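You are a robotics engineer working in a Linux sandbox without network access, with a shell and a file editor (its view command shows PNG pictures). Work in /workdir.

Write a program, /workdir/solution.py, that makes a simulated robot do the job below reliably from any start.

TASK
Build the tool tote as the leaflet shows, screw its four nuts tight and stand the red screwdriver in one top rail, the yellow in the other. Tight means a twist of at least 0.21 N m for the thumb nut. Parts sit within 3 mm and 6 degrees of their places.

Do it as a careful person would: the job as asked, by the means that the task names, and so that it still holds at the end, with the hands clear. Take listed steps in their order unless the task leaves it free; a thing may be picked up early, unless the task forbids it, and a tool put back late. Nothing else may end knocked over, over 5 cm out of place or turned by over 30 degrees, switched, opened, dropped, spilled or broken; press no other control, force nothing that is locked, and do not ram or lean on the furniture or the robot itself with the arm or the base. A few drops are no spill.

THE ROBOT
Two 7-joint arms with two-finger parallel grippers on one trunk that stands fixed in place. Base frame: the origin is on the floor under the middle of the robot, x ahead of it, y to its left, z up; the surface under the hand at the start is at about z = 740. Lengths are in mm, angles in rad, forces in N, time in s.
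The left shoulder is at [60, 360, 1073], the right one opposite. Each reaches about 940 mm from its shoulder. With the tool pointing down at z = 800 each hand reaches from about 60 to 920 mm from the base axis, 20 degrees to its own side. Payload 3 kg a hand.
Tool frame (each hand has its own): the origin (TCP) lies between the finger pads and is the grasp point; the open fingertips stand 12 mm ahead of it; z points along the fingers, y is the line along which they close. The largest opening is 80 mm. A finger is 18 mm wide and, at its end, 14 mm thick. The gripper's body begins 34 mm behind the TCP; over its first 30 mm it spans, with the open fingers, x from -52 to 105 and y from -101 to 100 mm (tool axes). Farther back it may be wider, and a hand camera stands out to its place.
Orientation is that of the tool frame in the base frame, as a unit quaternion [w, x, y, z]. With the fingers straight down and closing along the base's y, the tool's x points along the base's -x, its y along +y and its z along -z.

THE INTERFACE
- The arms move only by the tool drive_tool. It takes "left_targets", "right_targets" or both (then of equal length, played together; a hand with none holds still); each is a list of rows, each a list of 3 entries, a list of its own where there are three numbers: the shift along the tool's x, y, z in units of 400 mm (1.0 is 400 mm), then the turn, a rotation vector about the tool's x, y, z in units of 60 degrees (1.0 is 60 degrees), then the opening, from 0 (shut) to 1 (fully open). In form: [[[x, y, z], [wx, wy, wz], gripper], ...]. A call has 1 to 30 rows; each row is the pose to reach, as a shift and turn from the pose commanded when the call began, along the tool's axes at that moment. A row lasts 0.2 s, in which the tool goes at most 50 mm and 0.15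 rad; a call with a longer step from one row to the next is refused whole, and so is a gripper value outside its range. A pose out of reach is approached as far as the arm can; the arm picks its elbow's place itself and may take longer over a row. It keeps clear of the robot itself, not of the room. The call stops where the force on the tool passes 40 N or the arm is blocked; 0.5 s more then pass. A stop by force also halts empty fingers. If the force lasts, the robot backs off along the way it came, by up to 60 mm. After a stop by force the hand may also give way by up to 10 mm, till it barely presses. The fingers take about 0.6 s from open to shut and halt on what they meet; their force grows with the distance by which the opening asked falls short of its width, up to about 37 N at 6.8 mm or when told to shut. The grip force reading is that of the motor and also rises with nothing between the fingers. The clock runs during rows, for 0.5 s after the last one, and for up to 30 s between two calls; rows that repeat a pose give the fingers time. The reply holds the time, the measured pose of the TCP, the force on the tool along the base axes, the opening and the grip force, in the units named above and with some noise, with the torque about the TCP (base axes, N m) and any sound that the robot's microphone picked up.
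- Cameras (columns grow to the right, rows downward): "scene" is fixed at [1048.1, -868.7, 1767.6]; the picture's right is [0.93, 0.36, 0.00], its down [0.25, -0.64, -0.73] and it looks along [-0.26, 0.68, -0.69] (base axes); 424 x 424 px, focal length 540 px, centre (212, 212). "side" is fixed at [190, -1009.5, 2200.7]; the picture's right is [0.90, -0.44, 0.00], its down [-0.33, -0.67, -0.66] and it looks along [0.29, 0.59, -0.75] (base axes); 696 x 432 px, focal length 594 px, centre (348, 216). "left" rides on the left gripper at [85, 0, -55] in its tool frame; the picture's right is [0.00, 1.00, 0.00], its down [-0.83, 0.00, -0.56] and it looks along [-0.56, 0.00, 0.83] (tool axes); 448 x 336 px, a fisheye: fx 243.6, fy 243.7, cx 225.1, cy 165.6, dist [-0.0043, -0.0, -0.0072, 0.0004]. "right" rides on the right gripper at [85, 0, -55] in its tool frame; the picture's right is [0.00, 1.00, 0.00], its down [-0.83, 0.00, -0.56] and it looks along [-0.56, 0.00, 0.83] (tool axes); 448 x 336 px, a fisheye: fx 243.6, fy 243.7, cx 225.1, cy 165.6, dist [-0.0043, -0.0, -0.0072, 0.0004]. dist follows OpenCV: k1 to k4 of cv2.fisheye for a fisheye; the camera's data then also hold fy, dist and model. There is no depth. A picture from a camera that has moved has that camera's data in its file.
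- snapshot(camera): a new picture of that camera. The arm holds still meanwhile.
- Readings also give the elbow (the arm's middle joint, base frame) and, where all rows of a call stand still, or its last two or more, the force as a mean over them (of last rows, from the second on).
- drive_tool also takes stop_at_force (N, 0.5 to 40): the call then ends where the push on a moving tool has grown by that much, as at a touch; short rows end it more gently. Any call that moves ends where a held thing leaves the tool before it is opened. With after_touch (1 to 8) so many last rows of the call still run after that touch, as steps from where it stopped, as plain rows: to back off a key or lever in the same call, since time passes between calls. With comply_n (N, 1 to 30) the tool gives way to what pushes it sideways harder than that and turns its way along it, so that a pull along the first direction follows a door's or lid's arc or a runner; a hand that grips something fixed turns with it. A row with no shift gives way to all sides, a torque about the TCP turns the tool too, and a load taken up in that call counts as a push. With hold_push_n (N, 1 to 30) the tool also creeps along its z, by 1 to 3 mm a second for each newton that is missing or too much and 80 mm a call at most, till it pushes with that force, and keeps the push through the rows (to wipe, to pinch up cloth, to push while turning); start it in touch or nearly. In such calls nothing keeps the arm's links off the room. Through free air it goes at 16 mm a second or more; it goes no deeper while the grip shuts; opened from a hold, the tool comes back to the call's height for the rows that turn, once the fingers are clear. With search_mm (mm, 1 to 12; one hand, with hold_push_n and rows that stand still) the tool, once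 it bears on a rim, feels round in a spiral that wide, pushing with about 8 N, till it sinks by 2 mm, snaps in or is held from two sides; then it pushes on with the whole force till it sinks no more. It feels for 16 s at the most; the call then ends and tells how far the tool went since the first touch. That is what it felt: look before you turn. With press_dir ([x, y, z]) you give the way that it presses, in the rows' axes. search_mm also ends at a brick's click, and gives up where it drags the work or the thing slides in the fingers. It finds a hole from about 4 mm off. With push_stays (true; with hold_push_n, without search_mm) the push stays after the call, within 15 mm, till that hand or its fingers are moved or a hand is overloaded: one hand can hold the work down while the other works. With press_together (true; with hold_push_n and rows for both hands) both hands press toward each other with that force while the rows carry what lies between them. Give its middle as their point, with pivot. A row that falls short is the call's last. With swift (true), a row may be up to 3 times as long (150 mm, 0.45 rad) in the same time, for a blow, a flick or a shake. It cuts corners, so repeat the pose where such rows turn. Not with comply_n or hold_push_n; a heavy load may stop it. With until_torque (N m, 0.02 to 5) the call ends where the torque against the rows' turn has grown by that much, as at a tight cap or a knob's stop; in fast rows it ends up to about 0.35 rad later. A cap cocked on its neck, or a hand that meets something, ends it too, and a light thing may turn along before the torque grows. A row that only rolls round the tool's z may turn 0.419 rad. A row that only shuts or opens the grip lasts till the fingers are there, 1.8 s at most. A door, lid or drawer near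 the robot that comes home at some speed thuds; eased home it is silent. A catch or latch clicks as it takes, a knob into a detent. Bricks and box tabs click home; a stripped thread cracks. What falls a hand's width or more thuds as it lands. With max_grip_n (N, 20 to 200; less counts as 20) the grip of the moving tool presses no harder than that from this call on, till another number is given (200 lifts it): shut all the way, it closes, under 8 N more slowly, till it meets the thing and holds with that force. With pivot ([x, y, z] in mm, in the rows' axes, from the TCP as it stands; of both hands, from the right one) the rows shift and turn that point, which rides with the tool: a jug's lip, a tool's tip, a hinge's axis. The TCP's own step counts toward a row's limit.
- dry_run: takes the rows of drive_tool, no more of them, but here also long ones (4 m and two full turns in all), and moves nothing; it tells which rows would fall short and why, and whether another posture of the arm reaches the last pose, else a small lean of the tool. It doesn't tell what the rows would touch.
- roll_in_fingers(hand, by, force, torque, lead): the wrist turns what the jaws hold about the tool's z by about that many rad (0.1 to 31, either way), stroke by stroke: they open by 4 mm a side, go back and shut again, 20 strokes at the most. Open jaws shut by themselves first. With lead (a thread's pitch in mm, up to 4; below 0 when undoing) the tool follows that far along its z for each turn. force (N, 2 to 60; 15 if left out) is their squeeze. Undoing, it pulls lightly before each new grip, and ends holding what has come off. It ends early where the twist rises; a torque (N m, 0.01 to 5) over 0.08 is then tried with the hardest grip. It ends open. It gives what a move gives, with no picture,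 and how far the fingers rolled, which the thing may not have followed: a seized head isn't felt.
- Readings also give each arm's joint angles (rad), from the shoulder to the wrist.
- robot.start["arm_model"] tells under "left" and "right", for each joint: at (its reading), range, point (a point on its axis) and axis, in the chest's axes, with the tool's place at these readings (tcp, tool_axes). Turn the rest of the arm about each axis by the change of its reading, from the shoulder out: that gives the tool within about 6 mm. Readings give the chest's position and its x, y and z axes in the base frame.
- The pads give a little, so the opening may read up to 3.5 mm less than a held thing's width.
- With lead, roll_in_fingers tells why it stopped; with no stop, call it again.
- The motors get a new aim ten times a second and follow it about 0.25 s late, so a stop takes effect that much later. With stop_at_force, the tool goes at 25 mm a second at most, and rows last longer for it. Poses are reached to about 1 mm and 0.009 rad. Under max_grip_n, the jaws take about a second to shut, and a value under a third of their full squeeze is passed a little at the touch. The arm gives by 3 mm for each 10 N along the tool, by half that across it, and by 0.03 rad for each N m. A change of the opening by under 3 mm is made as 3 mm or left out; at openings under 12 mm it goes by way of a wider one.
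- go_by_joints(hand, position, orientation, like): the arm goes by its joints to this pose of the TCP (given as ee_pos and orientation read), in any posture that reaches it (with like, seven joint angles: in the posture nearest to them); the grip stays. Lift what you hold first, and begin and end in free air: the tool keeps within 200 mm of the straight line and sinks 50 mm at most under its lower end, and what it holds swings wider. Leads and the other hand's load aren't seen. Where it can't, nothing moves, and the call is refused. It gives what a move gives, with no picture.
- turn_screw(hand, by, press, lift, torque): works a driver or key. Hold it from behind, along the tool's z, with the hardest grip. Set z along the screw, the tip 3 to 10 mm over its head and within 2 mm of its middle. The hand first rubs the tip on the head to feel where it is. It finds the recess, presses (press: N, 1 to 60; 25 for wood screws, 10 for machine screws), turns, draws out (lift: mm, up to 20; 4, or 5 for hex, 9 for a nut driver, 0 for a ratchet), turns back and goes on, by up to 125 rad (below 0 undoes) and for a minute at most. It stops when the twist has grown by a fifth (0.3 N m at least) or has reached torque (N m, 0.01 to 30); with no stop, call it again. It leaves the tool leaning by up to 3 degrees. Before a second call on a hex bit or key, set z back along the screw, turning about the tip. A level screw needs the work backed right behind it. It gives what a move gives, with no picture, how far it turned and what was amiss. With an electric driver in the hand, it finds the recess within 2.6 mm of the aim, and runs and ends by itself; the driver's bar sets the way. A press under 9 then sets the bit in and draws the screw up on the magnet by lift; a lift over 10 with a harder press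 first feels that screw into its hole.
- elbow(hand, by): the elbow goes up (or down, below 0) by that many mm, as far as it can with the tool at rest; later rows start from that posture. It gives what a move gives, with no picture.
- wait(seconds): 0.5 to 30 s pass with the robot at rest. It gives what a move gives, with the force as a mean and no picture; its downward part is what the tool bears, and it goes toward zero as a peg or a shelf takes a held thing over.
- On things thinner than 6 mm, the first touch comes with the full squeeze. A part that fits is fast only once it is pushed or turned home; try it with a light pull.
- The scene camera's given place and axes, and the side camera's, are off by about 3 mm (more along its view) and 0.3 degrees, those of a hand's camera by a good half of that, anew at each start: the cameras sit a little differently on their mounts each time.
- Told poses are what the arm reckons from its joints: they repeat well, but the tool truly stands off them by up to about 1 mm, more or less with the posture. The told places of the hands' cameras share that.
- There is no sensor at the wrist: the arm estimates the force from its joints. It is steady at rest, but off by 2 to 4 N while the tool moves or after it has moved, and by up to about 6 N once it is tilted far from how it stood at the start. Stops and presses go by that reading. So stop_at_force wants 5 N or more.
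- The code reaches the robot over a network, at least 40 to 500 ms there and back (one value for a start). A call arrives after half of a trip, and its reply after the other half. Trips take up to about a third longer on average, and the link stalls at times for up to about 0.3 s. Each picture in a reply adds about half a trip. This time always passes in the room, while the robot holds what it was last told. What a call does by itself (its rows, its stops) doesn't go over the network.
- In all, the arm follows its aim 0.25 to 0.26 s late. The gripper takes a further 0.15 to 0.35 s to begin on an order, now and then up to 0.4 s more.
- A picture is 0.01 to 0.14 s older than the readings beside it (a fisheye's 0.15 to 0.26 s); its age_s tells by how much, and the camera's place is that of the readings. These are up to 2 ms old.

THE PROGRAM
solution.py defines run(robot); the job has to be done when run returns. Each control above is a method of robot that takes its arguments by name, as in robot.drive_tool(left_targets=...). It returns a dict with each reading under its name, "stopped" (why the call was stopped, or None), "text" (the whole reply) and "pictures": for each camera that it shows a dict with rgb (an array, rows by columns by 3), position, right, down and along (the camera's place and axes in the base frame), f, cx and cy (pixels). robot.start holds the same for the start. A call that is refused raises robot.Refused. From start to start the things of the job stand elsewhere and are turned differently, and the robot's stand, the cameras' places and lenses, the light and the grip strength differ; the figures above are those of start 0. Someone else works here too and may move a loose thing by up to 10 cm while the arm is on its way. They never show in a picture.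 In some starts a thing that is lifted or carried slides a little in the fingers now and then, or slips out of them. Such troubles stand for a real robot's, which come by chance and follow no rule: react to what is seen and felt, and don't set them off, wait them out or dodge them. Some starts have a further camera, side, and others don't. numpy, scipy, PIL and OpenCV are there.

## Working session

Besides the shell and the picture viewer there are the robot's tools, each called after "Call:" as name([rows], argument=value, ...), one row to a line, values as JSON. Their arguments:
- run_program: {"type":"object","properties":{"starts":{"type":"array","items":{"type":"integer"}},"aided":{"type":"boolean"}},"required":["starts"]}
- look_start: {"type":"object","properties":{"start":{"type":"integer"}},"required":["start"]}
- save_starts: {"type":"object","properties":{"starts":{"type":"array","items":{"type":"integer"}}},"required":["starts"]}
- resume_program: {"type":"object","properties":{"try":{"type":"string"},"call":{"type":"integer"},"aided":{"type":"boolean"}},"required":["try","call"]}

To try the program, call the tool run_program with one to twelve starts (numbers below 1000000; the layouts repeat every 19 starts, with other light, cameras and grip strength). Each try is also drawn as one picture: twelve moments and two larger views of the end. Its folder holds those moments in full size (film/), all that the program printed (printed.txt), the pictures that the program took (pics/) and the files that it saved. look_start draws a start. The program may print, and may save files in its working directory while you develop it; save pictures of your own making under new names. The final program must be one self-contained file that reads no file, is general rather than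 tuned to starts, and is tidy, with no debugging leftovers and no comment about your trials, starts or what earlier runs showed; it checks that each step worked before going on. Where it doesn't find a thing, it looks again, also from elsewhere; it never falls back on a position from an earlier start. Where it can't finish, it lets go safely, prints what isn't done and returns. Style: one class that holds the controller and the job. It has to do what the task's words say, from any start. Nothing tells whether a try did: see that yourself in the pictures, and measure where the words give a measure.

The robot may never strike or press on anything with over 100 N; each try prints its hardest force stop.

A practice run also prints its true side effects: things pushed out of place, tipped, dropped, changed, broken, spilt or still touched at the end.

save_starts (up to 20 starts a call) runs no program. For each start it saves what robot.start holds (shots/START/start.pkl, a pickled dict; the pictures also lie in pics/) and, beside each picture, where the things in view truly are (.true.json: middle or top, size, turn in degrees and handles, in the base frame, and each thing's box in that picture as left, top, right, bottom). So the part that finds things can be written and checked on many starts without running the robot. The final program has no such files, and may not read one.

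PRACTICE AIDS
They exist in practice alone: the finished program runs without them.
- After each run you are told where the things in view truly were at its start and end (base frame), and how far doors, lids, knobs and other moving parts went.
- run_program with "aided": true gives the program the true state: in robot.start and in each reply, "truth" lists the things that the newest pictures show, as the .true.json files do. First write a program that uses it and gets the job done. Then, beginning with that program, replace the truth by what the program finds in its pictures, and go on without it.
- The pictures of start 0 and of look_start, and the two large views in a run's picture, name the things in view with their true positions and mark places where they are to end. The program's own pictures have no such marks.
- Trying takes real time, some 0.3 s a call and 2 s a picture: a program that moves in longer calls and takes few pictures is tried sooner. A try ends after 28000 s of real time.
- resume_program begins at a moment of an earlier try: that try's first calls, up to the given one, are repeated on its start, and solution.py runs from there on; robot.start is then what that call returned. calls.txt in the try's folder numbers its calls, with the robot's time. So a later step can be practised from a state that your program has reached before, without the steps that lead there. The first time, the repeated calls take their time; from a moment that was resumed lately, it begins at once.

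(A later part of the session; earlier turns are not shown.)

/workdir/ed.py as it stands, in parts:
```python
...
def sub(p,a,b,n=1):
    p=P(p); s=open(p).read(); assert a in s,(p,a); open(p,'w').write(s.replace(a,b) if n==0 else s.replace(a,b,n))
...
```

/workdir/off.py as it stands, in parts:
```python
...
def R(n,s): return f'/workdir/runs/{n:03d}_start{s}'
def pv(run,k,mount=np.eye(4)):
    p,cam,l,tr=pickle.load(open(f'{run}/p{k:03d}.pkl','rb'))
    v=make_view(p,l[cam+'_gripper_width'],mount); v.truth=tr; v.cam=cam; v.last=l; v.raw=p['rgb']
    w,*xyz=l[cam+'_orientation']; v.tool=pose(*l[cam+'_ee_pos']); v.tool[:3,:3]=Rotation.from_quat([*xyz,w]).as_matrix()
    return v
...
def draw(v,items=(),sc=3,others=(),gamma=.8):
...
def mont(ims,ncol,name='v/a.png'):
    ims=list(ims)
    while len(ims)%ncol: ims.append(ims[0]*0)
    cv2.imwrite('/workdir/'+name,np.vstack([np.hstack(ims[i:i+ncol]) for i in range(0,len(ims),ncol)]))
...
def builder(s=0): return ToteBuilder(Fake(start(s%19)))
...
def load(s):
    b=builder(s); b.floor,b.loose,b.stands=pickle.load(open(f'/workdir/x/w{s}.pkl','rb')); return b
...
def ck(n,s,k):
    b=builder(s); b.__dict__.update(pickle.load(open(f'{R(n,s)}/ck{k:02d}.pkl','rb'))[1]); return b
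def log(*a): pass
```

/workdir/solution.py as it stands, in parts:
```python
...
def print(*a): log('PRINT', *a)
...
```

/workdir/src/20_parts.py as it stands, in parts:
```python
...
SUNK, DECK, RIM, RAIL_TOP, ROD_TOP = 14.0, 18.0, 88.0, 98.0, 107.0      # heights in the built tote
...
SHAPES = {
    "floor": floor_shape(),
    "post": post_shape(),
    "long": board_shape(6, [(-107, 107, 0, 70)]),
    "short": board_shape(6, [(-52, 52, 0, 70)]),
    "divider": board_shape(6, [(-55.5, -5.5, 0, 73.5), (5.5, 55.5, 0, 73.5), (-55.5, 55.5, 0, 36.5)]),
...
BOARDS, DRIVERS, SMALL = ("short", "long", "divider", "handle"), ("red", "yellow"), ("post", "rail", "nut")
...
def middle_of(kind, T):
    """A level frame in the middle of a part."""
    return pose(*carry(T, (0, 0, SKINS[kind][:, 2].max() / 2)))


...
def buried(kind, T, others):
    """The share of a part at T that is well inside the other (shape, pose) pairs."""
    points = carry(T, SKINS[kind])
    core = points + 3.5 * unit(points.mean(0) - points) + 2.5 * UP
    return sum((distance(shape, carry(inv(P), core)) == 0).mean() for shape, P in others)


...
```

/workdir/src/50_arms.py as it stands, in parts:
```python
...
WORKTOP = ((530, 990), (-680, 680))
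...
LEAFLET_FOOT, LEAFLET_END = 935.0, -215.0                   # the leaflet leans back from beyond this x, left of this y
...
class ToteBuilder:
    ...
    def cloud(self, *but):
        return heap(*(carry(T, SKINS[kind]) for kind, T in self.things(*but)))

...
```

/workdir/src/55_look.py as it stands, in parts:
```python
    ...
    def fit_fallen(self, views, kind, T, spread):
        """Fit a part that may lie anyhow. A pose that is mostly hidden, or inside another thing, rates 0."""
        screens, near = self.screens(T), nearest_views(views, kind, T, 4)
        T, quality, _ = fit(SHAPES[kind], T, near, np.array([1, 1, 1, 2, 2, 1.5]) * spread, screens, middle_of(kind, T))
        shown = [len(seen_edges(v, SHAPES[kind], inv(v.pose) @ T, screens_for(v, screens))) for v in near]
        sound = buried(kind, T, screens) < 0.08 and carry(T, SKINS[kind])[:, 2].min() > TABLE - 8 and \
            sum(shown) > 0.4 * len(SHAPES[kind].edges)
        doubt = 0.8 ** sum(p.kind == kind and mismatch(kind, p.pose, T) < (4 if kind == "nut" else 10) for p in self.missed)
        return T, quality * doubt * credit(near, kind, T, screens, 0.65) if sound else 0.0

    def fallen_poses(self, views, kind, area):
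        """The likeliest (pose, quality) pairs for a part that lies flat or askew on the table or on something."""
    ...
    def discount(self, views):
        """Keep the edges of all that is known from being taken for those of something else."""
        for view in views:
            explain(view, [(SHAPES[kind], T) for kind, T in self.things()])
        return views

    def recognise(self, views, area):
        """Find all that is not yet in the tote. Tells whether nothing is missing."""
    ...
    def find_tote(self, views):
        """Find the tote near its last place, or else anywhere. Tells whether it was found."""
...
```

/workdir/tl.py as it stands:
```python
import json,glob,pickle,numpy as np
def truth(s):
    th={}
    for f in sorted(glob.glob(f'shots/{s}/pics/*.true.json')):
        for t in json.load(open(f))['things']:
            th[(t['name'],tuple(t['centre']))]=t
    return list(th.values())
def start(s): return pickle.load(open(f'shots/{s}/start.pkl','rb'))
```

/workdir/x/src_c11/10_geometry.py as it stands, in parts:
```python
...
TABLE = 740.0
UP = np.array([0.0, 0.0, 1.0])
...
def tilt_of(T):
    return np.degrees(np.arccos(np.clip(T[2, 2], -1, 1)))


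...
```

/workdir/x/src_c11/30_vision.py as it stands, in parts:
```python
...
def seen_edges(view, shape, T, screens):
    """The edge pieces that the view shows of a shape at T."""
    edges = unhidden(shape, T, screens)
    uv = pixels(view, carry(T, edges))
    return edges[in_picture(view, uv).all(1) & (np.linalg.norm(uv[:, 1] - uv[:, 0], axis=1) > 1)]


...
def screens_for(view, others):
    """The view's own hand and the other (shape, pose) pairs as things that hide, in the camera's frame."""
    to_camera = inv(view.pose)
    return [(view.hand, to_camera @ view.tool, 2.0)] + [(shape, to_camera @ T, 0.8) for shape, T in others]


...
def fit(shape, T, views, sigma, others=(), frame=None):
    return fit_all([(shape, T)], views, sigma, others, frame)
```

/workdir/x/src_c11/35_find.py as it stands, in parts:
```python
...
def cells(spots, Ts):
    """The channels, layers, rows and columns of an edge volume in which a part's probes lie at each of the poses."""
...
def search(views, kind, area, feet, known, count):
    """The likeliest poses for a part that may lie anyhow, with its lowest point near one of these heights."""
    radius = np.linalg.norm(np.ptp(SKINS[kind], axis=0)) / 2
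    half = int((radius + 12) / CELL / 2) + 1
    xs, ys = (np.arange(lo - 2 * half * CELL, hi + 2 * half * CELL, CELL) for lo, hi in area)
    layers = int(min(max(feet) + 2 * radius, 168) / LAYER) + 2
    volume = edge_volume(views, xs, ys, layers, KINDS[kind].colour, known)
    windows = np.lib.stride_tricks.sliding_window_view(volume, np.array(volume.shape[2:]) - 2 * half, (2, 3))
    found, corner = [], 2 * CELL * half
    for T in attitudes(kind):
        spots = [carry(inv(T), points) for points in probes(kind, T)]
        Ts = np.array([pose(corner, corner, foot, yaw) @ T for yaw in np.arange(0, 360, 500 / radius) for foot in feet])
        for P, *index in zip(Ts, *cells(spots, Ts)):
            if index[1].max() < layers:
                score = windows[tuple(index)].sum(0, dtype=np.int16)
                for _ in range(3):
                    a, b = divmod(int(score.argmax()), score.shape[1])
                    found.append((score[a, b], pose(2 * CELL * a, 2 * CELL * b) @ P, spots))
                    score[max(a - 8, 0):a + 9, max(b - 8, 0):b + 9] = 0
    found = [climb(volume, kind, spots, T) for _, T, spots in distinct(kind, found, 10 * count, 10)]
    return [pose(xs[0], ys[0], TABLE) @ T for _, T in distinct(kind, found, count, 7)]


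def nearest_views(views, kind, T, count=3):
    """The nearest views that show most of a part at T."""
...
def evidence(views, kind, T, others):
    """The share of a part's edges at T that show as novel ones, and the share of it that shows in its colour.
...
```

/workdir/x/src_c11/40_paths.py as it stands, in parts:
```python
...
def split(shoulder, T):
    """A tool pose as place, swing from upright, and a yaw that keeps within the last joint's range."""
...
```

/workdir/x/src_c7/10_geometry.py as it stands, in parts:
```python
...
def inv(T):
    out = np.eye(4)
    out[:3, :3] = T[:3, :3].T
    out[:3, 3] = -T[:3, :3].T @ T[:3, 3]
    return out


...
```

View /workdir/v/a.png

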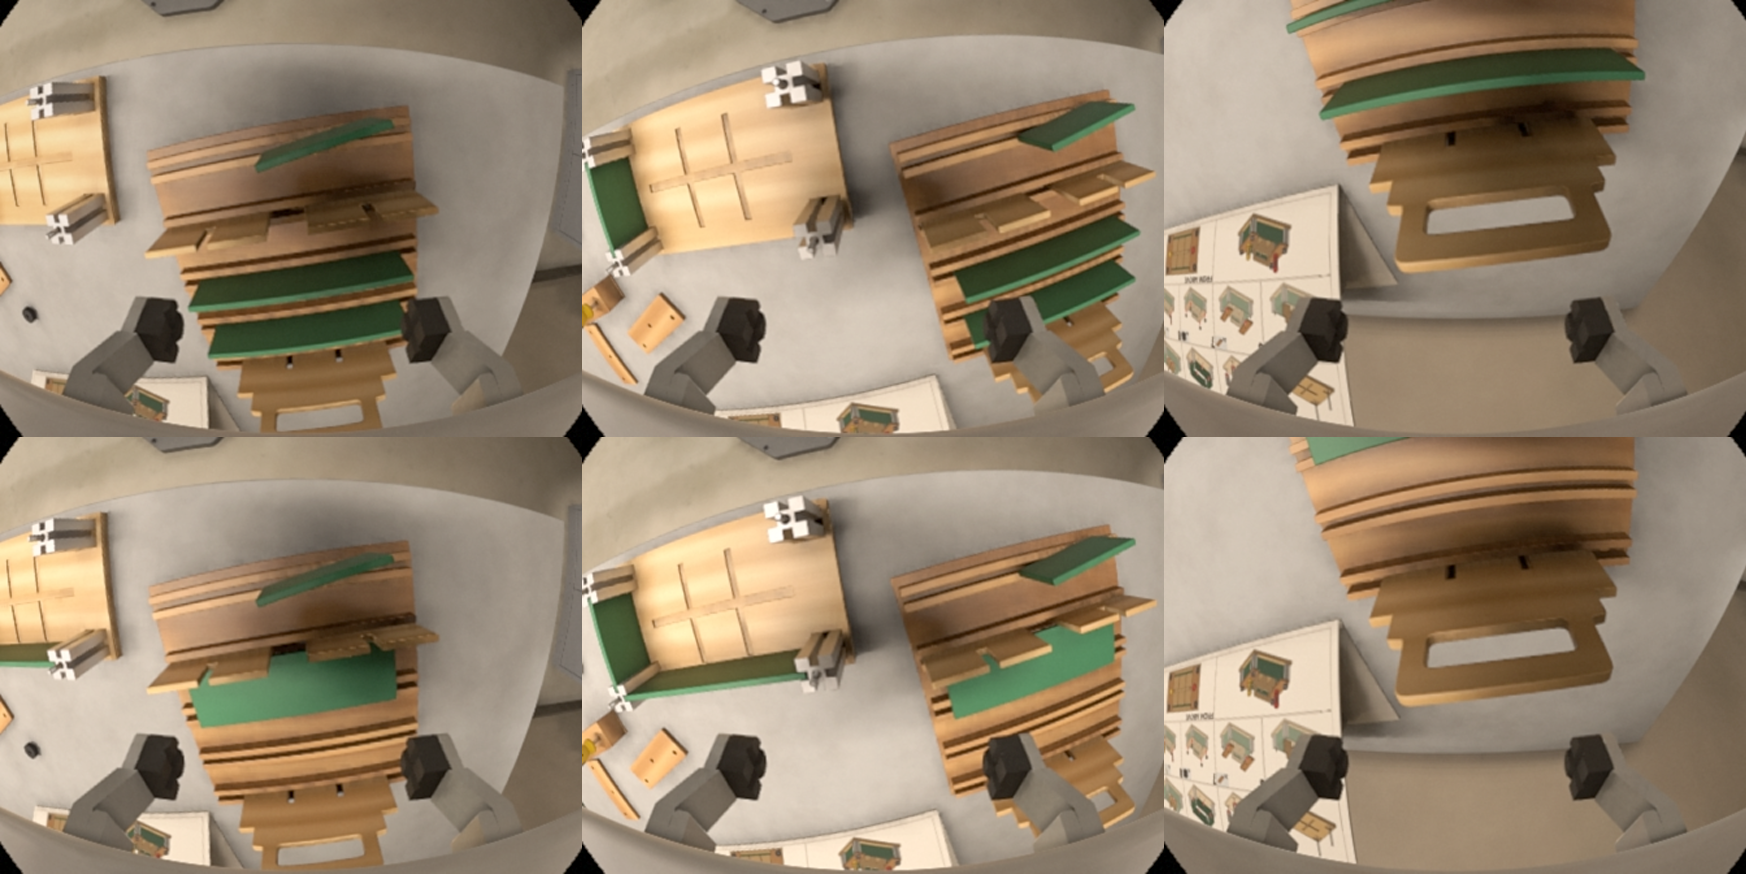

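```bash
cd /workdir && sed -n '1,/^def search/p' src/35_find.py; sed -n '38,44p;73,97p' src/20_parts.py; grep -n "^== ck1[5-9]" runs/028_start208/log.txt; grep -n "find " runs/028_start208/log.txt | awk -F: '$1>741 && $1<900' | cut -c1-100 | head -20
```

```text
# ---------------------------------------------------------------- finding parts in plan views

CELL, LAYER = 2.0, 7.0


def tint(rgb, colour):
    """Where a picture, in which the table is (1, 1, 1), has the colour."""
    r, g, b = np.moveaxis(rgb, -1, 0)
    if colour == "green":
        return g > 1.25 * r
    if colour == "red":
        return r > 2.2 * g
    if colour == "yellow":
        return (g > 2.8 * b) & (g > 0.72 * r)
    if colour == "wood":
        return (r > 1.3 * b) & (r > g) & (r < 2.2 * g)
    return (colour == "black") & (np.maximum(np.abs(r - g), np.abs(b - g)) < 0.1 + 0.1 * g) & (g < 0.55)


def seen_on(view, points):
    """Where a grid of points lies in the picture, and which of them it shows."""
    uv = pixels(view, carry(inv(view.pose), points))
    few = points[::4, ::4]
    hidden = screened(view.hand, LENS, carry(inv(view.tool), few.reshape(-1, 3)), 4).reshape(few.shape[:2])
    hidden = np.kron(hidden, np.ones((4, 4), bool))[:uv.shape[0], :uv.shape[1]]
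    return uv, in_picture(view, uv) & ~hidden


def table_colour(view):
    points = np.stack(np.meshgrid(np.arange(540, 920, 8.0), np.arange(-480, 560, 8.0), TABLE), -1)[:, :, 0]
    uv, ok = seen_on(view, points)
    rgb = sample(view.rgb, uv)[ok] if ok.sum() > 50 else view.rgb.reshape(-1, 3)
    colourful = np.ptp(rgb, axis=1) / (rgb.sum(1) + 1) - rgb.sum(1) / 8000
    return np.median(rgb[colourful <= np.percentile(colourful, 30)], 0) + 1


def plan_view(views, xs, ys, z, colour):
    """Over a level plane: the novel edges that the views agree on, as doubled directions, and the colour's share."""
    points = np.stack(np.meshgrid(xs, ys, z, indexing="ij"), -1)[:, :, 0]
    total = np.zeros((len(xs), len(ys), 3), np.float32)
    weights = np.full((len(xs), len(ys), 1), 1e-3, np.float32)
    for view in views:
        eye = view.pose[:3, 3]
        near = np.ix_(np.abs(xs - eye[0]) < 560, np.abs(ys - eye[1]) < 400)
        if min(points[near].shape[:2]) < 4 or eye[2] < z + 20:
            continue
        uv, ok = seen_on(view, points[near])
        rgb = sample(view.rgb, uv) / view.white
        edges = edge_field(np.sqrt(rgb.clip(0)).astype(np.float32), 0.4) * sample(view.novel, uv)[..., None]
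        field = np.dstack([edges, tint(rgb, colour)])
        weight = cv2.erode(ok.astype(np.float32), None) * (250 / np.linalg.norm(points[near] - eye, axis=2)) ** 3
        total[near] += field * weight[..., None]
        weights[near] += weight[..., None]
    return cv2.GaussianBlur(total / weights, (0, 0), 0.7)


def stencil(shape, top, yaw, half):
    """What plan_view shows around a shape whose top face lies in the plane."""
    out = np.zeros((2 * half + 1, 2 * half + 1, 3), np.float32)
    edges = carry(pose(yaw=yaw), shape.edges[(np.abs(shape.edges[:, :, 2] - top) < 0.1).all(1)])[:, :, :2]
    run = edges[:, 1] - edges[:, 0]
    angle, length = 2 * np.arctan2(run[:, 0], -run[:, 1]), np.linalg.norm(run, axis=1)
    for share in np.linspace(0.0625, 0.9375, 8):
        i, j = np.rint((edges[:, 0] + share * run) / CELL + half).astype(int).T
        np.add.at(out[:, :, :2], (i, j), np.c_[np.cos(angle), np.sin(angle)] * length[:, None] / length.sum() / 8)
    cells = CELL * np.arange(-half, half + 1)
    grid = np.stack(np.meshgrid(cells, cells, top - 0.1, indexing="ij"), -1).reshape(-1, 3)
    gap = distance(shape, carry(pose(yaw=-yaw), grid)).reshape(out.shape[:2])
    inside, around = gap == 0, (gap > 3) & (gap < 9)
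    out[:, :, 2] = 0.5 * (inside / inside.sum() - around / around.sum())
    return out


def candidates(views, shape, info, area, count):
    """The likeliest (score, pose) pairs for a shape that stands on the table."""
    radius = np.linalg.norm(skin(shape, 7)[:, :2], axis=1).max()
    half = int(radius / CELL) + 6
    xs, ys = (np.arange(lo - half * CELL, hi + half * CELL, CELL) for lo, hi in area)
    field = plan_view(views, xs, ys, TABLE + info.foot + info.level, info.colour)
    best, turn = -9.0, 0.0
    for yaw in np.arange(0, min(info.turn, 180) or 1, max(2.5, 210 / radius)):
        score = cv2.matchTemplate(field, stencil(shape, info.level, yaw, half), cv2.TM_CCORR)
        best, turn = np.maximum(best, score), np.where(score > best, yaw, turn)
    found = []
    for _ in range(count):
        i, j = np.unravel_index(best.argmax(), best.shape)
        found.append((float(best[i, j]), pose(xs[i + half], ys[j + half], TABLE + info.foot, turn[i, j])))
        cv2.circle(best, (int(j), int(i)), int(min(1.5 * radius, 40) / CELL), -9.0, -1)
    return found


def edge_volume(views, xs, ys, layers, colour, known):
    """Plan views at many heights, on every second cell.

    The channels are the edges in eight directions, the colour's share except at the known points, and that negated.
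    """
    volume = np.zeros((10, layers, len(xs[::2]), len(ys[::2])), np.int8)
    angles = np.arange(8) * np.pi / 4
    for k in range(layers):
        field = plan_view(views, xs, ys, TABLE + k * LAYER, colour)
        edges = cv2.dilate((field[..., :2] @ [np.cos(angles), np.sin(angles)]).astype(np.float32), None)
        taken = np.zeros(field.shape[:2], np.uint8)
        cells = np.rint((known[np.abs(known[:, 2] - TABLE - k * LAYER) < LAYER, :2] - (xs[0], ys[0])) / CELL).astype(int)
        taken[tuple(cells[((cells >= 0) & (cells < taken.shape)).all(1)].T)] = 1
        share = field[..., 2] * (cv2.dilate(taken, np.ones((5, 5))) == 0)
        volume[:, k] = np.moveaxis(120 * np.dstack([edges, share, -share])[::2, ::2], -1, 0)
    return volume


def probes(kind, T):
    """What a part at T shows from above: pieces of its edges, and points inside and outside of its outline."""
    shape, points = SHAPES[kind], carry(T, SKINS[kind])
    middle = points.mean(0)
    eye = inv(pose(*middle + 400 * UP) @ tool((0, 0, 0))) @ T
    edges = carry(T, unhidden(shape, eye, []))
    run = edges[:, 1] - edges[:, 0]
    edges = edges[np.linalg.norm(run[:, :2], axis=1) > np.abs(run[:, 2]) / 2]
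    edges = edges[np.linspace(0, len(edges) - 1, 40).astype(int)]
    inside = middle + 0.8 * (points[np.linspace(0, len(points) - 1, 10).astype(int)] - middle)
    outside = edges[:, 0] + 10 * unit(edges[:, 0] - middle)
    outside = outside[np.argsort(-distance(shape, carry(inv(T), outside)))[:20:2]]
    return edges, inside, outside


def cells(spots, Ts):
    """The channels, layers, rows and columns of an edge volume in which a part's probes lie at each of the poses."""
    ends, others = (np.einsum("nij,...j->n...i", Ts[:, :3, :3], p) for p in (spots[0], np.concatenate(spots[1:])))
    run = ends[:, :, 1] - ends[:, :, 0]
    channels = np.rint(np.arctan2(run[..., 0], -run[..., 1]) * 8 / np.pi).astype(int) % 8
    channels = np.c_[channels, np.tile(np.repeat([8, 9], 10), (len(Ts), 1))]
    points = np.concatenate([ends.mean(2), others], 1) + Ts[:, None, :3, 3]
    i, j, k = np.moveaxis(np.rint(points / (2 * CELL, 2 * CELL, LAYER)).astype(int), -1, 0)
    return channels, k.clip(0), i, j


def climb(volume, kind, spots, T):
    """The best (score, pose) near T; poses are in the edge volume's frame."""
    rng, middle = np.random.default_rng(0), SKINS[kind].mean(0)
    best, angle = T[None], 360 / np.ptp(SKINS[kind], axis=0).max()
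    for size in (2.5, 2.0, 1.4, 1.0, 0.6):
        Ts = np.repeat(best, 240 // len(best), 0)
        centres = Ts[:, :3, :3] @ middle + Ts[:, :3, 3] + 2.5 * size * rng.normal(size=(len(Ts), 3))
        turn = Rotation.from_rotvec(min(angle, 6) * size * rng.normal(size=(len(Ts), 3)), degrees=True)
        Ts[:, :3, :3] = turn.as_matrix() @ Ts[:, :3, :3]
        Ts[:, :3, 3] = centres - Ts[:, :3, :3] @ middle
        Ts = np.r_[best, Ts]
        score = volume.take(np.ravel_multi_index(cells(spots, Ts), volume.shape, "clip")).sum(1)
        best = Ts[np.argsort(-score)[:8]]
    return score.max(), best[0]


def distinct(kind, found, count, gap):
    """The best of the (score, pose, ...) entries whose poses differ by more than the gap; only a few for each place."""
    best, middles = [], NOTHING
    for entry in sorted(found, key=lambda f: -f[0])[:12000]:
        middle = middle_of(kind, entry[1])[:3, 3]
        near = np.flatnonzero(np.linalg.norm(middles - middle, axis=1) < 22)
        if len(near) < 5 and all(mismatch(kind, best[i][1], entry[1]) > gap for i in near):
            best, middles = best + [entry], np.r_[middles, [middle]]
        if len(best) == count:
            break
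    return best


def search(views, kind, area, feet, known, count):
def rack_shape():
    ribs = [box(-135, 135, *sorted((y + side * gap, y + side * (gap + 7))), 0, 22.5)
            for y, gap in ((-126, 4.5), (-63, 4.5), (0, 4.5), (63, 4.5), (126, 5.5)) for side in (1, -1)]
    return solid([box(-135, 135, -146, 146, 0, 6)] + ribs, 15)


def nut_shape():

# foot: how high it stands over the table as laid out; level: the height at which it shows in a plan view;
# turn: the angle after which it looks the same (0 if round); width: between the fingers;
# sure: the least rating at which it counts as found in a plan view; seen: the least share of its edges
# that a close picture has to show; entry: how far over its seat it first meets the tote;
# seats: its places in the floor's frame.
Kind = namedtuple("Kind", "name colour foot level turn width sure seen entry seats")
HOLES = [pose(x, 0, RAIL_TOP - 57) for x in (99, -99)]
KINDS = {
    "floor": Kind("floor", "wood", 0, DECK, 180, 0, 0.1, 0.33, 0, [pose()]),
    "post": Kind("corner post", None, 0, 74, 90, 30, 0.09, 0.5, 93, [pose(x, y, SUNK) for x, y in RODS]),
    "short": Kind("short board", "green", 6, 70, 180, 6, 0.1, 0.42, 70, [pose(x, 0, DECK, 90) for x in (115, -115)]),
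    "long": Kind("long board", "green", 6, 70, 180, 6, 0.1, 0.42, 70, [pose(0, y, DECK) for y in (60, -60)]),
    "divider": Kind("divider", "wood", 6, 73.5, 180, 6, 0.1, 0.42, 74, [pose(x, 0, SUNK, 90) for x in (30, -30)]),
    "handle": Kind("handle board", "wood", 6, 148, 180, 9, 0.1, 0.42, 74, [pose(0, 0, SUNK)]),
    "rail": Kind("top rail", "wood", 0, 10, 360, 52, 0.45, 0.55, 19, [pose(104, 0, RIM, -90), pose(-104, 0, RIM, 90)]),
    "nut": Kind("thumb nut", "black", 0, NUT_H, 0, 2 * NUT_R, 0.35, 0.48, 9, [pose(*r, RAIL_TOP) for r in RODS]),
    "red": Kind("red screwdriver", "red", 5, 105, 0, 26, 0.04, 0.3, 57, HOLES[:1]),
    "yellow": Kind("yellow screwdriver", "yellow", 5, 105, 0, 26, 0.04, 0.3, 57, HOLES[1:]),
}
BOARDS, DRIVERS, SMALL = ("short", "long", "divider", "handle"), ("red", "yellow"), ("post", "rail", "nut")
FINISHED = np.concatenate([carry(seat, SKINS[k]) for k in KINDS for seat in KINDS[k].seats if k not in DRIVERS])
IN_RACK = [(kind, pose(x, y, 6)) for kind, x, y in [("short", 70, -126), ("short", -70, -126), ("divider", 72, -63),
                                                    ("divider", -72, -63), ("long", 0, 0), ("long", 0, 63),
                                                    ("handle", 0, 126)]]
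680:== ck15 call 470 t=907.8 built 4 cpu 161
724:== ck16 call 497 t=949.8 built 5 cpu 163
944:== ck17 call 649 t=1255.5 built 6 cpu 365
991:== ck18 call 676 t=1306.7 built 7 cpu 367
1007:== ck19 call 687 t=1329.5 built 7 cpu 367
779:find handle [0.57, 0.13, 0.13, 0.13, 0.11, 0.12, 0.14]
789:find rail [0.68, 0.75]
790:find nut [0.91, 0.87, 0.92, 0.72]
791:find red [0.14]
792:find yellow [0.1, 0.07]
828:find handle [0.11, 0.13, 0.26]
838:find rail [0.75, 0.76]
839:find nut [0.92, 0.86, 0.84, 0.73]
840:find red [0.14]
841:find yellow [0.1]
877:find handle [0.11, 0.41, 0.13]
887:find rail [0.68, 0.72]
888:find nut [0.92, 0.86, 0.83, 0.86]
889:find red [0.14]
890:find yellow [0.1]
```

```bash
cd /workdir && cat > t.py <<'E'
from off import *
import off,re
def views_after(n,s,line,cnt=16):
    L=open(R(n,s)+'/log.txt').read().split('\n')
    ps=[int(re.search(r'pic (\d+)',l).group(1)) for l in L[line:] if ' pic ' in l][:cnt]
    return ps
def setup(n,s,k,line,kind):
    b=ck(n,s,k); vs=[]
    for p in views_after(n,s,line):
        v=pv(R(n,s),p); v.by=v.cam; v.pose=v.told@b.mount[v.cam]; vs.append(v)
    b.find_tote(vs); got=[]
    b.find_fallen=lambda views,kind,area: got.append(kind)
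    b.recognise(vs,WORKTOP); b.discount(vs); print('missing',got)
    return b,vs
if __name__=='__main__':
    n,s,k,line,kind=int(sys.argv[1]),int(sys.argv[2]),int(sys.argv[3]),int(sys.argv[4]),sys.argv[5]
    t=time.time(); b,vs=setup(n,s,k,line,kind); print(time.time()-t)
    area=np.array([[530,900],[100,540]])
    fits=b.fallen_poses(vs,kind,area); print(time.time()-t)
    for T,q in fits[:6]: print(middle_of(kind,T)[:3,3].round(),round(tilt_of(T)),round(q,2))
    st=search(vs,kind,area,(0,7,20,45,66,RIM),b.cloud(),50)
    for T in st[:8]:
        screens,near=b.screens(T),nearest_views(vs,kind,T,4)
        P,q,_=fit(SHAPES[kind],T,near,np.array([1,1,1,2,2,1.5])*3.5,screens,middle_of(kind,T))
        shown=[len(seen_edges(v,SHAPES[kind],inv(v.pose)@P,screens_for(v,screens))) for v in near]
        print(middle_of(kind,T)[:3,3].round(),round(tilt_of(T)),'->',middle_of(kind,P)[:3,3].round(),round(tilt_of(P)),'q %.2f buried %.2f shown %.2f'%(q,buried(kind,P,screens),sum(shown)/len(SHAPES[kind].edges)),np.round(evidence(near,kind,P,screens),2))
    mont([draw(vs[i],[(SHAPES[kind],st[j])],sc=1.3) for j in (0,1) for i in (1,2,0)],3,f'v/{kind}.png')
E
(python t.py 28 208 16 741 short > x/o1.txt 2>&1 &) ; python t.py 28 208 19 1022 long; sleep 3; cat x/o1.txt
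```

```text
missing ['long']
20.01560688018799
53.78252053260803
[657.  78. 839.] 6 0.06
[908. 219. 884.] 7 0.01
[892. 216. 879.] 3 0.0
[878. 213. 879.] 6 0.0
[889. 215. 878.] 11 0.0
[885. 214. 852.] 10 0.0
[787. 561. 873.] 7 -> [782. 558. 871.] 8 q 0.30 buried 0.00 shown 0.85 [0.26 0.  ]
[795. 543. 857.] 1 -> [792. 543. 855.] 3 q 0.19 buried 0.00 shown 1.11 [0.16 0.  ]
[787. 536. 888.] 10 -> [784. 537. 886.] 17 q 0.18 buried 0.00 shown 0.87 [0.06 0.  ]
[792. 537. 866.] 3 -> [786. 532. 864.] 4 q 0.22 buried 0.00 shown 0.98 [0.19 0.  ]
[784. 529. 877.] 1 -> [782. 529. 870.] 9 q 0.29 buried 0.00 shown 0.86 [0.25 0.  ]
[789. 544. 858.] 13 -> [787. 542. 857.] 10 q 0.25 buried 0.00 shown 1.05 [0.23 0.  ]
[786. 528. 874.] 7 -> [783. 534. 868.] 6 q 0.25 buried 0.00 shown 0.95 [0.2 0. ]
[796. 542. 856.] 10 -> [791. 540. 858.] 2 q 0.21 buried 0.00 shown 1.07 [0.21 0.  ]
missing ['short']
20.51423692703247
47.982189416885376
[745. 353. 868.] 18 0.13
[751. 354. 866.] 13 0.11
[744. 355. 866.] 29 0.08
[775. 339. 851.] 99 0.05
[752. 336. 841.] 14 0.04
[789. 337. 841.] 85 0.04
[778. 523. 848.] 89 -> [778. 511. 844.] 86 q 0.15 buried 0.00 shown 1.62 [0.04 0.  ]
[894.  89. 858.] 97 -> [891.  95. 859.] 96 q 0.34 buried 0.00 shown 2.23 [0.31 0.03]
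[798. 527. 841.] 94 -> [802. 529. 846.] 94 q 0.14 buried 0.00 shown 1.49 [0.08 0.  ]
[780. 508. 872.] 22 -> [779. 509. 872.] 23 q 0.20 buried 0.00 shown 1.52 [0.13 0.02]
[777. 523. 845.] 84 -> [776. 512. 846.] 85 q 0.13 buried 0.00 shown 1.53 [0.07 0.  ]
[777. 538. 840.] 90 -> [782. 541. 840.] 96 q 0.27 buried 0.00 shown 1.32 [0.07 0.  ]
[782. 521. 856.] 84 -> [783. 511. 858.] 87 q 0.21 buried 0.00 shown 1.27 [0.08 0.  ]
[776. 502. 877.] 15 -> [776. 498. 875.] 7 q 0.16 buried 0.00 shown 1.37 [0.06 0.03]
```

```bash
cd /workdir && cp -r src x/src_c12 && cat > t2.py <<'E'
from t import *
import off
n,s,k,line,kind=int(sys.argv[1]),int(sys.argv[2]),int(sys.argv[3]),int(sys.argv[4]),sys.argv[5]
b,vs=setup(n,s,k,line,kind); del b.find_fallen; b.robot=None
pickle.dump((b.__dict__,vs),open(f'x/c_{s}_{kind}.pkl','wb'))
print([ (t['name'],t['centre'],t['foot_top_z']) for t in vs[2].truth if 'board' in t['name']][:7])
area=np.array([[530,900],[100,540]])
d0=off.distinct
def dd(kind,found,count,gap):
    r=d0(kind,found,count,gap)
    if gap==7:
        for sc,T in r[:50:5]: print(sc,(middle_of(kind,T)[:3,3]+(0,0,TABLE)).round(),round(tilt_of(T)))
    return r
off.distinct=dd
for feet in ((0,7,20),(45,66,88)):
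    t=time.time(); st=search(vs,kind,area,feet,b.cloud(),50); print(feet,time.time()-t, middle_of(kind,st[0])[:3,3].round())
    if feet[0]==0:
        fits=sorted([b.fit_fallen(vs,kind,T,3.5)+(i,) for i,T in enumerate(st)],key=lambda f:-f[1])
        print([(middle_of(kind,T)[:3,3].round(),round(tilt_of(T)),round(q,2),i) for T,q,i in fits[:3]])
E
(python t2.py 28 208 16 741 short > x/o1.txt 2>&1 &) ; python t2.py 28 208 19 1022 long; sleep 4; cat x/o1.txt
```

```text
missing ['long']
[('long side board', [674.0, 13.0, 793.0], [758.0, 828.0]), ('short end board', [614.0, -102.0, 793.0], [758.0, 828.0]), ('long side board', [719.0, 347.0, 765.0], [762.0, 768.0]), ('short end board', [607.0, 372.0, 797.0], [762.0, 832.0]), ('handle board', [866.0, 375.0, 820.0], [746.0, 894.0])]
2496 [129. 579. 768.] 5
2442 [246. 106. 805.] 21
2390 [125. 576. 783.] 9
2276 [399. 575. 849.] 7
2244 [131. 511. 770.] 8
2194 [130. 526. 787.] 0
2156 [123. 498. 786.] 10
2118 [393. 514. 846.] 7
2089 [486. 247. 847.] 20
2066 [308. 366. 785.] 90
(0, 7, 20) 21.78325343132019 [531. 551. 768.]
[(array([708., 347., 773.]), 104, np.float64(0.29), 31), (array([708., 347., 773.]), 105, np.float64(0.24), 46), (array([707., 340., 776.]), 107, np.float64(0.19), 45)]
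3122 [385. 589. 873.] 7
2698 [382. 557. 877.] 1
2461 [474. 247. 883.] 6
2408 [386. 480. 878.] 6
2357 [380. 489. 887.] 2
2327 [137. 538. 840.] 9
2298 [399. 485. 856.] 8
2267 [237. 105. 855.] 12
2257 [137. 539. 840.] 10
2237 [398. 530. 846.] 6
(45, 66, 88) 19.472469329833984 [787. 561. 873.]
missing ['short']
[('long side board', [742.0, 354.0, 781.0], [746.0, 816.0]), ('short end board', [614.0, -101.0, 793.0], [758.0, 828.0]), ('long side board', [804.0, 364.0, 781.0], [746.0, 816.0]), ('short end board', [607.0, 372.0, 797.0], [762.0, 832.0]), ('handle board', [866.0, 375.0, 820.0], [746.0, 894.0])]
2887 [352. 513. 831.] 87
2266 [346. 513. 814.] 68
2129 [ 72. 235. 787.] 13
2096 [ 91. 212. 771.] 30
2068 [352. 316. 837.] 95
2053 [ 76. 513. 808.] 44
2015 [ 69. 401. 787.] 17
1997 [ 77. 205. 803.] 8
1987 [ 64. 292. 815.] 55
1943 [ 77. 447. 801.] 10
(0, 7, 20) 16.464311122894287 [806. 537. 831.]
[(array([793., 342., 829.]), 84, np.float64(0.02), 31), (array([751., 344., 820.]), 95, np.float64(0.01), 27), (array([736., 322., 832.]), 98, np.float64(0.01), 46)]
3420 [324. 499. 848.] 89
3101 [323. 514. 840.] 90
2953 [326. 470. 888.] 10
2778 [346. 506. 850.] 86
2623 [370. 275. 864.] 100
2579 [334. 332. 853.] 90
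2524 [320. 345. 875.] 72
2493 [285. 332. 866.] 15
2474 [367. 505. 842.] 30
2393 [330. 346. 866.] 24
(45, 66, 88) 18.90741991996765 [778. 523. 848.]
```

```bash
cd /workdir && cat ed.py; cat > t2.py <<'E'
from ed import *
sub('35','''def climb(volume, kind, spots, T):''','''def rating(kind, values):
    """The sum of what a part's probes read, along the first axis. It is cut for a board that lacks its colour."""
    colour = values[40:50].sum(0, dtype=np.int16) / 500 if kind in BOARDS else 1
    return values.sum(0, dtype=np.int16) * np.minimum(colour, 1)


def climb(volume, kind, spots, T):''')
sub('35','''score = volume.take(np.ravel_multi_index(cells(spots, Ts), volume.shape, "clip")).sum(1)''','''score = rating(kind, volume.take(np.ravel_multi_index(cells(spots, Ts), volume.shape, "clip")).T)''')
sub('35','''score = windows[tuple(index)].sum(0, dtype=np.int16)''','''score = rating(kind, windows[tuple(index)])''')
sub('55','''            sum(shown) > 0.4 * len(SHAPES[kind].edges)''','''            sum(shown) > 0.4 * len(SHAPES[kind].edges) and middle_of(kind, T)[0, 3] < LEAFLET_FOOT + 20''')
E
python t2.py; cat > t3.py <<'E'
from off import *
import off
s,kind=int(sys.argv[1]),sys.argv[2]
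b=builder(s); d,vs=pickle.load(open(f'x/c_{s}_{kind}.pkl','rb')); b.__dict__.update(d)
area=np.array([[530,900],[100,540]])
t=time.time(); st=search(vs,kind,area,(0,7,20,45,66,88),b.cloud(),50); print(time.time()-t)
print([(middle_of(kind,T)[:3,3].round().tolist(),round(tilt_of(T))) for T in st[:8]])
fits=sorted([b.fit_fallen(vs,kind,T,3.5)+(i,) for i,T in enumerate(st)],key=lambda f:-f[1])
print([(middle_of(kind,T)[:3,3].round().tolist(),round(tilt_of(T)),round(float(q),2),i) for T,q,i in fits[:5]])
T=fits[0][0]; near=nearest_views(vs,kind,T,4); print(evidence(near,kind,T,b.screens(T)), fit(SHAPES[kind],T,near,(1,1,1,1,1,1),b.screens(T))[1])
E
(python t3.py 208 short > x/o1.txt 2>&1 &) ; python t3.py 208 long; sleep 1; cat x/o1.txt; head -c 1500 fall.py; ls x/*.pkl | grep -v "/w[0-9]" | head -30
```

```text
import glob
def P(p): return glob.glob('/workdir/src/'+p+'*')[0]
def sub(p,a,b,n=1):
    p=P(p); s=open(p).read(); assert a in s,(p,a); open(p,'w').write(s.replace(a,b) if n==0 else s.replace(a,b,n))
def cut(p,a,b,new):
    p=P(p); s=open(p).read(); i=s.index(a); j=s.index(b,i+1) if b else len(s); open(p,'w').write(s[:i]+new+s[j:])
17.22133445739746
[([705.0, 358.0, 787.0], 94), ([681.0, 373.0, 842.0], 91), ([708.0, 344.0, 787.0], 94), ([701.0, 361.0, 792.0], 90), ([710.0, 342.0, 781.0], 89), ([702.0, 366.0, 789.0], 86), ([682.0, 374.0, 843.0], 85), ([710.0, 338.0, 785.0], 90)]
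[([714.0, 347.0, 768.0], 94, 0.31, 16), ([708.0, 347.0, 773.0], 104, 0.29, 4), ([722.0, 347.0, 766.0], 83, 0.27, 30), ([707.0, 340.0, 776.0], 107, 0.19, 7), ([705.0, 352.0, 775.0], 111, 0.18, 0)]
(np.float64(0.26108374384236455), np.float64(0.9981203007518797)) 0.7923170924186707
19.615476608276367
[([787.0, 352.0, 862.0], 92), ([738.0, 359.0, 867.0], 16), ([738.0, 370.0, 847.0], 28), ([737.0, 327.0, 865.0], 53), ([746.0, 349.0, 868.0], 11), ([746.0, 359.0, 867.0], 4), ([776.0, 361.0, 878.0], 23), ([743.0, 354.0, 862.0], 14)]
[([747.0, 355.0, 870.0], 11, 0.15, 5), ([743.0, 357.0, 870.0], 19, 0.13, 4), ([746.0, 336.0, 864.0], 35, 0.1, 3), ([794.0, 328.0, 853.0], 20, 0.1, 32), ([742.0, 351.0, 869.0], 27, 0.09, 1)]
(np.float64(0.23699421965317918), np.float64(0.47840531561461797)) 0.4110783040523529
# fall.py RUN START K : offline search for the part lost at the K-th slip
from off import *
import re
def views_after(run,s,k=1,pat='slipped|dropped'):
    L=open(R(run,s)+'/log.txt').read().split('\n'); idx=[i for i,l in enumerate(L) if l.startswith('TROUBLE') and re.search(pat,l)][k-1]
    c=[int(l.split()[1][2:]) for l in L[:idx] if l.startswith('== ck')][-1]
    pics=[]
    for l in L[idx:]:
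        if l.startswith(('find','seated')): break
        m=re.match(r'  #\d+ pic (\d+) (\w+)',l)
        if m: pics.append((int(m.group(1)),m.group(2)))
    sus=[l for l in L[:idx] if ' p=[' in l][-1]; sus=np.array(eval(re.search(r' p=(\[.*?\])',sus).group(1)))
    kind=[k for k in KINDS if KINDS[k].name in L[idx]][0]
    b=ck(run,s,c); b.held={h:None for h in HANDS}; b.floor=upright(b.floor)
    vs=[pv(R(run,s),k,b.mount[h]) for k,h in pics]
    for v,(k,h) in zip(vs,pics): v.by=h
    return b,vs,kind,sus
def case(run,s,k=1):
    b,vs,kind,sus=views_after(run,s,k); b.find_tote(vs); area=[(c-220,c+220) for c in sus[:2]]
    b.look_closely=lambda v,k,T:(T,1); out=[]
    def ff(v,kind,area):
        t=time.time(); f=b.fallen_poses(v,kind,area); out.append((kind,f)); print(run,s,k,kind,'%.0fs'%(time.time()-t),[(middle_of(kind,T)[:3,3].round().astype(int).tolist(),round(tilt_of(alike(kind,T)[0])),round(float(q),2)) for T,q in f[:1]+[x for x in f if apart(middle_of(kind,x[0]),middle_of(kind,f[0][0]))>25][:2]],flush=True)
    b.find_fallen=ff; b.recognise(vs,area)
    if not out: print(runx/c_208_long.pkl
x/c_208_short.pkl
x/f39.pkl
x/f41.pkl
x/f54.pkl
x/set.pkl
```

```bash
cd /workdir && n=$(grep -n "^== ck24" runs/028_start207/log.txt | cut -d: -f1); sed -n "$n,\$p" runs/028_start207/log.txt | grep -E "^(miss|height|held|TROUBLE|seated|sight|==)" | head -48 | cut -c1-130; grep -E "^(seated long|seated div|seated short)" runs/028_start207/log.txt | head -12
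```

```text
== ck24 call 683 t=1423.0 built 9 cpu 280
sight divider [ 0.21  1.66 -0.06 -0.14 -0.01 -0.03] 0.79 [0.25 0.19 0.26 0.18 0.1  0.09]
sight divider [ 0.37 -0.29  0.15  0.01 -0.    0.11] 0.83 [0.24 0.18 0.21 0.15 0.09 0.1 ]
held divider 0 [ 0.99  0.17 -1.92  0.16 -0.09 -0.02] 0.66 [0.13 0.08 0.13 0.14 0.11 0.18]
miss 0.78 27.4
held divider 0 [-0.8  -0.14  0.92 -0.32  0.21 -0.19] 0.7 [0.12 0.06 0.12 0.16 0.11 0.13]
miss 0.93 -0.7
height0 divider 3.4
height divider 0 3.3
held divider 0 [-0.06  0.12  0.13  0.02  0.28 -0.13] 0.49 [0.26 0.11 0.18 0.39 0.23 0.19]
held divider 0 [ 0.01  0.06  0.07 -0.01  0.28 -0.08] 0.5 [0.28 0.11 0.19 0.39 0.24 0.2 ]
held divider 12 [12.14  0.17 -2.05  0.05  4.43 -0.12] 0.64 [0.3  0.08 0.23 0.39 0.29 0.16]
miss 5.1 -0.4
held divider 0 [ 0.78 -0.19  0.59 -0.03 -0.63 -0.08] 0.63 [0.19 0.11 0.17 0.39 0.35 0.2 ]
miss 0.43 -0.0
height0 divider 3.2
height divider 1 3.5
held divider 0 [ 0.11  0.04  0.07 -0.02  0.4   0.04] 0.69 [0.19 0.09 0.14 0.39 0.16 0.15]
miss 0.51 -1.0
height0 divider 4.8
height divider 2 4.7
held divider 0 [ 0.05 -0.01 -0.01 -0.02  0.54  0.03] 0.59 [0.21 0.09 0.15 0.39 0.16 0.15]
held divider 0 [ 0.07 -0.   -0.01 -0.02  0.56  0.04] 0.6 [0.22 0.09 0.16 0.39 0.16 0.15]
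held divider 12 [11.39  0.01 -1.54  0.02  2.32  0.02] 0.58 [0.25 0.08 0.21 0.39 0.33 0.15]
held divider -12 [-4.81  0.05 -2.3   0.03  3.34  0.15] 0.56 [0.26 0.09 0.16 0.37 0.15 0.14]
held divider 24 [14.26  0.02 -4.45  0.01  5.31  0.27] 0.45 [1.01 0.08 0.58 0.39 0.44 0.2 ]
held divider -24 [-16.6    0.09  -0.77   0.04   3.36   0.17] 0.56 [0.26 0.11 0.15 0.38 0.15 0.14]
miss 1.27 -1.1
height0 divider 3.1
height divider 3 2.8
held divider 0 [-0.   -0.05  0.04 -0.01 -0.38 -0.07] 0.67 [0.19 0.1  0.14 0.39 0.16 0.17]
miss 1.12 -0.5
height0 divider 3.3
height divider 4 3.0
held divider 0 [-0.3   0.02  0.13  0.   -0.27 -0.03] 0.62 [0.19 0.1  0.14 0.39 0.16 0.17]
miss 2.32 -0.3
held divider 0 [-0.19  0.04  0.02 -0.02 -0.2   0.05] 0.64 [0.2  0.09 0.14 0.39 0.16 0.15]
miss 0.18 -0.0
height0 divider 3.8
height divider 5 3.9
held divider 0 [ 0.52 -0.02 -0.24 -0.03  0.26  0.05] 0.71 [0.2  0.09 0.15 0.39 0.17 0.16]
miss 1.66 0.2
held divider 0 [-0.24  0.01  0.16 -0.03 -0.02 -0.02] 0.67 [0.2  0.1  0.15 0.39 0.16 0.16]
miss 0.8 -0.6
height0 divider 4.0
height divider 6 2.9
held divider 0 [ 0.33 -0.02 -0.26  0.   -0.01  0.01] 0.67 [0.21 0.1  0.15 0.39 0.17 0.17]
miss 1.2 -0.0
seated short [-0.07 -0.3   0.98 -0.31 -0.52  0.35] 0.7
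seated short [-0.58 -0.11  1.76 -0.14 -0.16 -0.97] 0.24
seated short [-0.61  0.18  1.65  0.48 -0.22 -0.44] 0.26
seated short [-0.06  0.06 -0.16 -0.07  0.92  0.01] 0.69
seated long [-0.64 -0.68  0.74 -1.31  0.76  0.15] 0.74
seated long [-0.54  0.13 36.16  3.02  0.5  -0.4 ] 0.31
seated long [-0.65  0.09 36.24  3.02  0.82 -0.45] 0.32
seated long [ 0.03 -0.88 29.4   2.04 -1.43 -1.07] 0.26
seated long [-0.39 -0.59 -0.13 -0.    0.23 -0.01] 0.87
seated divider [-0.48 -0.03  0.79 -0.21  0.13  0.12] 0.79
seated divider [-0.52  1.41  6.94 -0.64 -0.7  -0.49] 0.31
seated divider [-0.8  -0.04 -5.61  0.04 -1.21 -0.01] 0.32
```

```bash
cd /workdir && cat > t2.py <<'E'
import glob,re,collections
c=collections.defaultdict(list)
for f in sorted(glob.glob('runs/02[3458]_*/log.txt')):
    seq=None; gave=False
    for l in open(f):
        if 'GIVING UP' in l: gave=True
        m=re.match(r'height (\w+) (\d+) (\S+)',l)
        if m:
            if m.group(2)=='0': seq=[]; c[m.group(1)].append((f[5:17],gave,seq))
            seq.append(float(m.group(3)))
for k,v in c.items():
    v=[x for x in v if not x[1]]
    print(k,len(v),sorted(collections.Counter(len(s) for _,_,s in v).items()))
    for f,g,s in v:
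        if len(s)>2: print('    ',f,s)
E
python t2.py; n=$(grep -n "^== ck24" runs/028_start207/log.txt | cut -d: -f1); sed -n "$n,\$p" runs/028_start207/log.txt | grep -E "^(tote|  #.*pic|height d)" | head -24 | cut -c1-120; cat src/70_nuts.py | sed -n 1,45p
```

```text
post 165 [(1, 162), (2, 2), (5, 1)]
     023_start3/l [6.0, 3.5, 3.2, 2.3, 0.2]
short 74 [(1, 71), (8, 3)]
     024_start93/ [74.8, 75.6, 75.1, 74.6, 74.3, 73.9, 73.6, 73.9]
     024_start93/ [74.8, 74.8, 75.0, 75.2, 74.9, 74.8, 74.6, 74.9]
     024_start93/ [74.7, 74.5, 75.0, 74.3, 75.1, 75.2, 75.0, 74.8]
long 67 [(1, 66), (2, 1)]
divider 60 [(1, 50), (2, 4), (8, 6)]
     023_start2/l [75.8, 11.0, 11.8, 11.8, 11.6, 12.4, 11.9, 11.9]
     023_start9/l [74.3, 73.3, 73.1, 71.2, 72.1, 72.6, 72.4, 73.6]
     023_start9/l [74.1, 74.8, 73.3, 74.4, 74.4, 74.4, 72.8, 73.8]
     024_start77/ [4.8, 6.0, 5.9, 5.8, 4.9, 5.5, 5.1, 5.3]
     025_start103 [3.4, 2.8, 3.3, 5.6, 5.1, 7.4, 5.0, 2.3]
     028_start207 [3.3, 3.5, 4.7, 2.8, 3.0, 3.9, 2.9, 3.1]
handle 25 [(1, 19), (2, 1), (8, 5)]
     024_start78/ [2.9, 3.6, 3.6, 3.7, 3.1, 2.7, 3.9, 1.1]
     025_start103 [2.4, 3.5, 3.9, 3.5, 3.1, 3.4, 3.2, 1.3]
     028_start206 [15.1, 14.5, 14.7, 14.5, 14.6, 14.7, 14.6, 14.3]
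     028_start206 [14.1, 14.1, 15.0, 14.0, 14.0, 13.9, 13.7, 14.5]
     028_start206 [13.9, 13.8, 13.7, 14.2, 13.8, 13.9, 13.8, 14.0]
rail 41 [(1, 34), (2, 3), (4, 3), (8, 1)]
     024_start80/ [19.0, 19.0, 19.0, -0.6]
     024_start91/ [19.0, 19.0, 19.0, 0.7]
     025_start101 [19.0, 19.0, 19.0, 19.0, 19.0, 19.0, 19.0, 19.0]
     025_start103 [19.0, 19.0, 19.0, 9.4]
red 17 [(1, 17)]
yellow 14 [(1, 14)]
  #687 pic 230 left
  #689 pic 231 left
  #696 pic 232 left
tote left [ 0.23  0.18 -0.35  0.13 -0.08 -0.02] 0.81 [0.05 0.06 0.06 0.04 0.05 0.02]
  #697 pic 233 right
tote right [-1.25 -1.71 -0.22  0.08  0.01 -0.1 ] 0.69 [0.17 0.1  0.12 0.08 0.05 0.03]
  #700 pic 234 left
tote left [-0.2   0.03 -0.03 -0.06 -0.    0.  ] 0.82 [0.04 0.06 0.05 0.04 0.04 0.02]
  #701 pic 235 right
tote right [-1.24 -1.8   0.37  0.11  0.25 -0.11] 0.75 [0.18 0.11 0.17 0.08 0.08 0.04]
height divider 0 3.3
  #706 pic 236 left
tote left [ 0.15 -0.12  0.18 -0.09  0.04 -0.01] 0.7 [0.05 0.06 0.06 0.04 0.05 0.03]
  #707 pic 237 right
tote right [-1.43 -1.78  0.37  0.21  0.27 -0.05] 0.73 [0.17 0.14 0.15 0.08 0.07 0.05]
  #712 pic 238 left
tote left [ 0.2   0.14 -0.01  0.04  0.02  0.04] 0.69 [0.06 0.06 0.05 0.04 0.04 0.04]
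  #713 pic 239 right
tote right [-0.97 -1.81  0.84  0.05  0.24 -0.02] 0.73 [0.17 0.14 0.14 0.08 0.07 0.05]
height divider 1 3.5
  #717 pic 240 left
tote left [-0.09 -0.36 -0.04 -0.04  0.03 -0.03] 0.69 [0.06 0.06 0.06 0.04 0.04 0.04]
  #718 pic 241 right
tote right [-0.91 -1.41  0.63  0.1   0.17  0.01] 0.73 [0.17 0.15 0.14 0.08 0.07 0.05]
    # ------------------------------------------------------------ the nuts

    def swing(self, hand, seat):
        """Where the hand has most room to turn a nut: its yaw from the floor's, and the angle clockwise from there."""
        spot, cloud = carry(self.floor @ seat, (0, 0, NUT_GRIP)), above(self.cloud(), TABLE + ROD_TOP + 16)
        middle = self.bearing(hand, spot) - SIDE[hand] * WRIST_MIDDLE
        runs = itertools.groupby(middle + np.arange(156, -157, -3),
                                 lambda yaw: self.room(hand, tool(spot, yaw), NUT_GAPE, cloud) > 6)
        yaws = max((list(run) for free, run in runs if free), key=len, default=[])
        if len(yaws) < 8 or posture(self.shoulder[hand], tool(spot)).stretch < 1:
            raise Trouble("there is no room to turn a thumb nut")
        return yaws[0] - yaw_of(self.floor), min(yaws[0] - yaws[-1], 150.0)

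    def set_nut(self, move):
        """Take a nut, put it on the tip of its rod and give it a first turn under a light push."""
        hand = move.hand
        first, swing = self.swing(hand, move.seat)
        log("swing", first, swing)
        seat = tool(carry(move.seat, move.grasp[:3, 3]), first) @ inv(move.grasp)
        self.bring_over(move, seat)
        for spread in (3, 1, 1):
            goal = self.line_up(hand, seat, KINDS["nut"].entry + 4, spread)
            self.feel(hand, goal, 5)
            self.drive(hand, [self.aim[hand]] * 5, hold_push_n=5)
            log("height nut", round(self.over(hand, goal), 1))
            if self.over(hand, goal) > THREAD + 0.8:
                self.drive(hand, [self.aim[hand]] * 3, hold_push_n=5, search_mm=4)
                log("height nut", round(self.over(hand, goal), 1))
            if self.over(hand, goal) < THREAD + 0.8:
                break
            self.move(hand, raised(self.aim[hand], 10), step=5, rest=2)
        else:
            raise Trouble("a thumb nut does not go onto its rod")
        self.drive(hand, rolled(self.aim[hand], swing, 8), hold_push_n=5)
        self.held[hand] = None
        self.grip(hand, NUT_GAPE)
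        self.aim[hand] = self.tcp(hand)
        self.built.append(SimpleNamespace(kind="nut", seat=raised(seat, THREAD - swing / 360), fast=False))
        self.tighten(hand, self.built[-1], first, swing)

    def come_to_nut(self, nut):
        """Take up the turning of a nut that is on its rod."""
        spot = carry(self.floor @ nut.seat, (0, 0, NUT_GRIP))
        hand = max(HANDS, key=lambda h: posture(self.shoulder[h], tool(spot)).stretch)
        first, swing = self.swing(hand, nut.seat)
```

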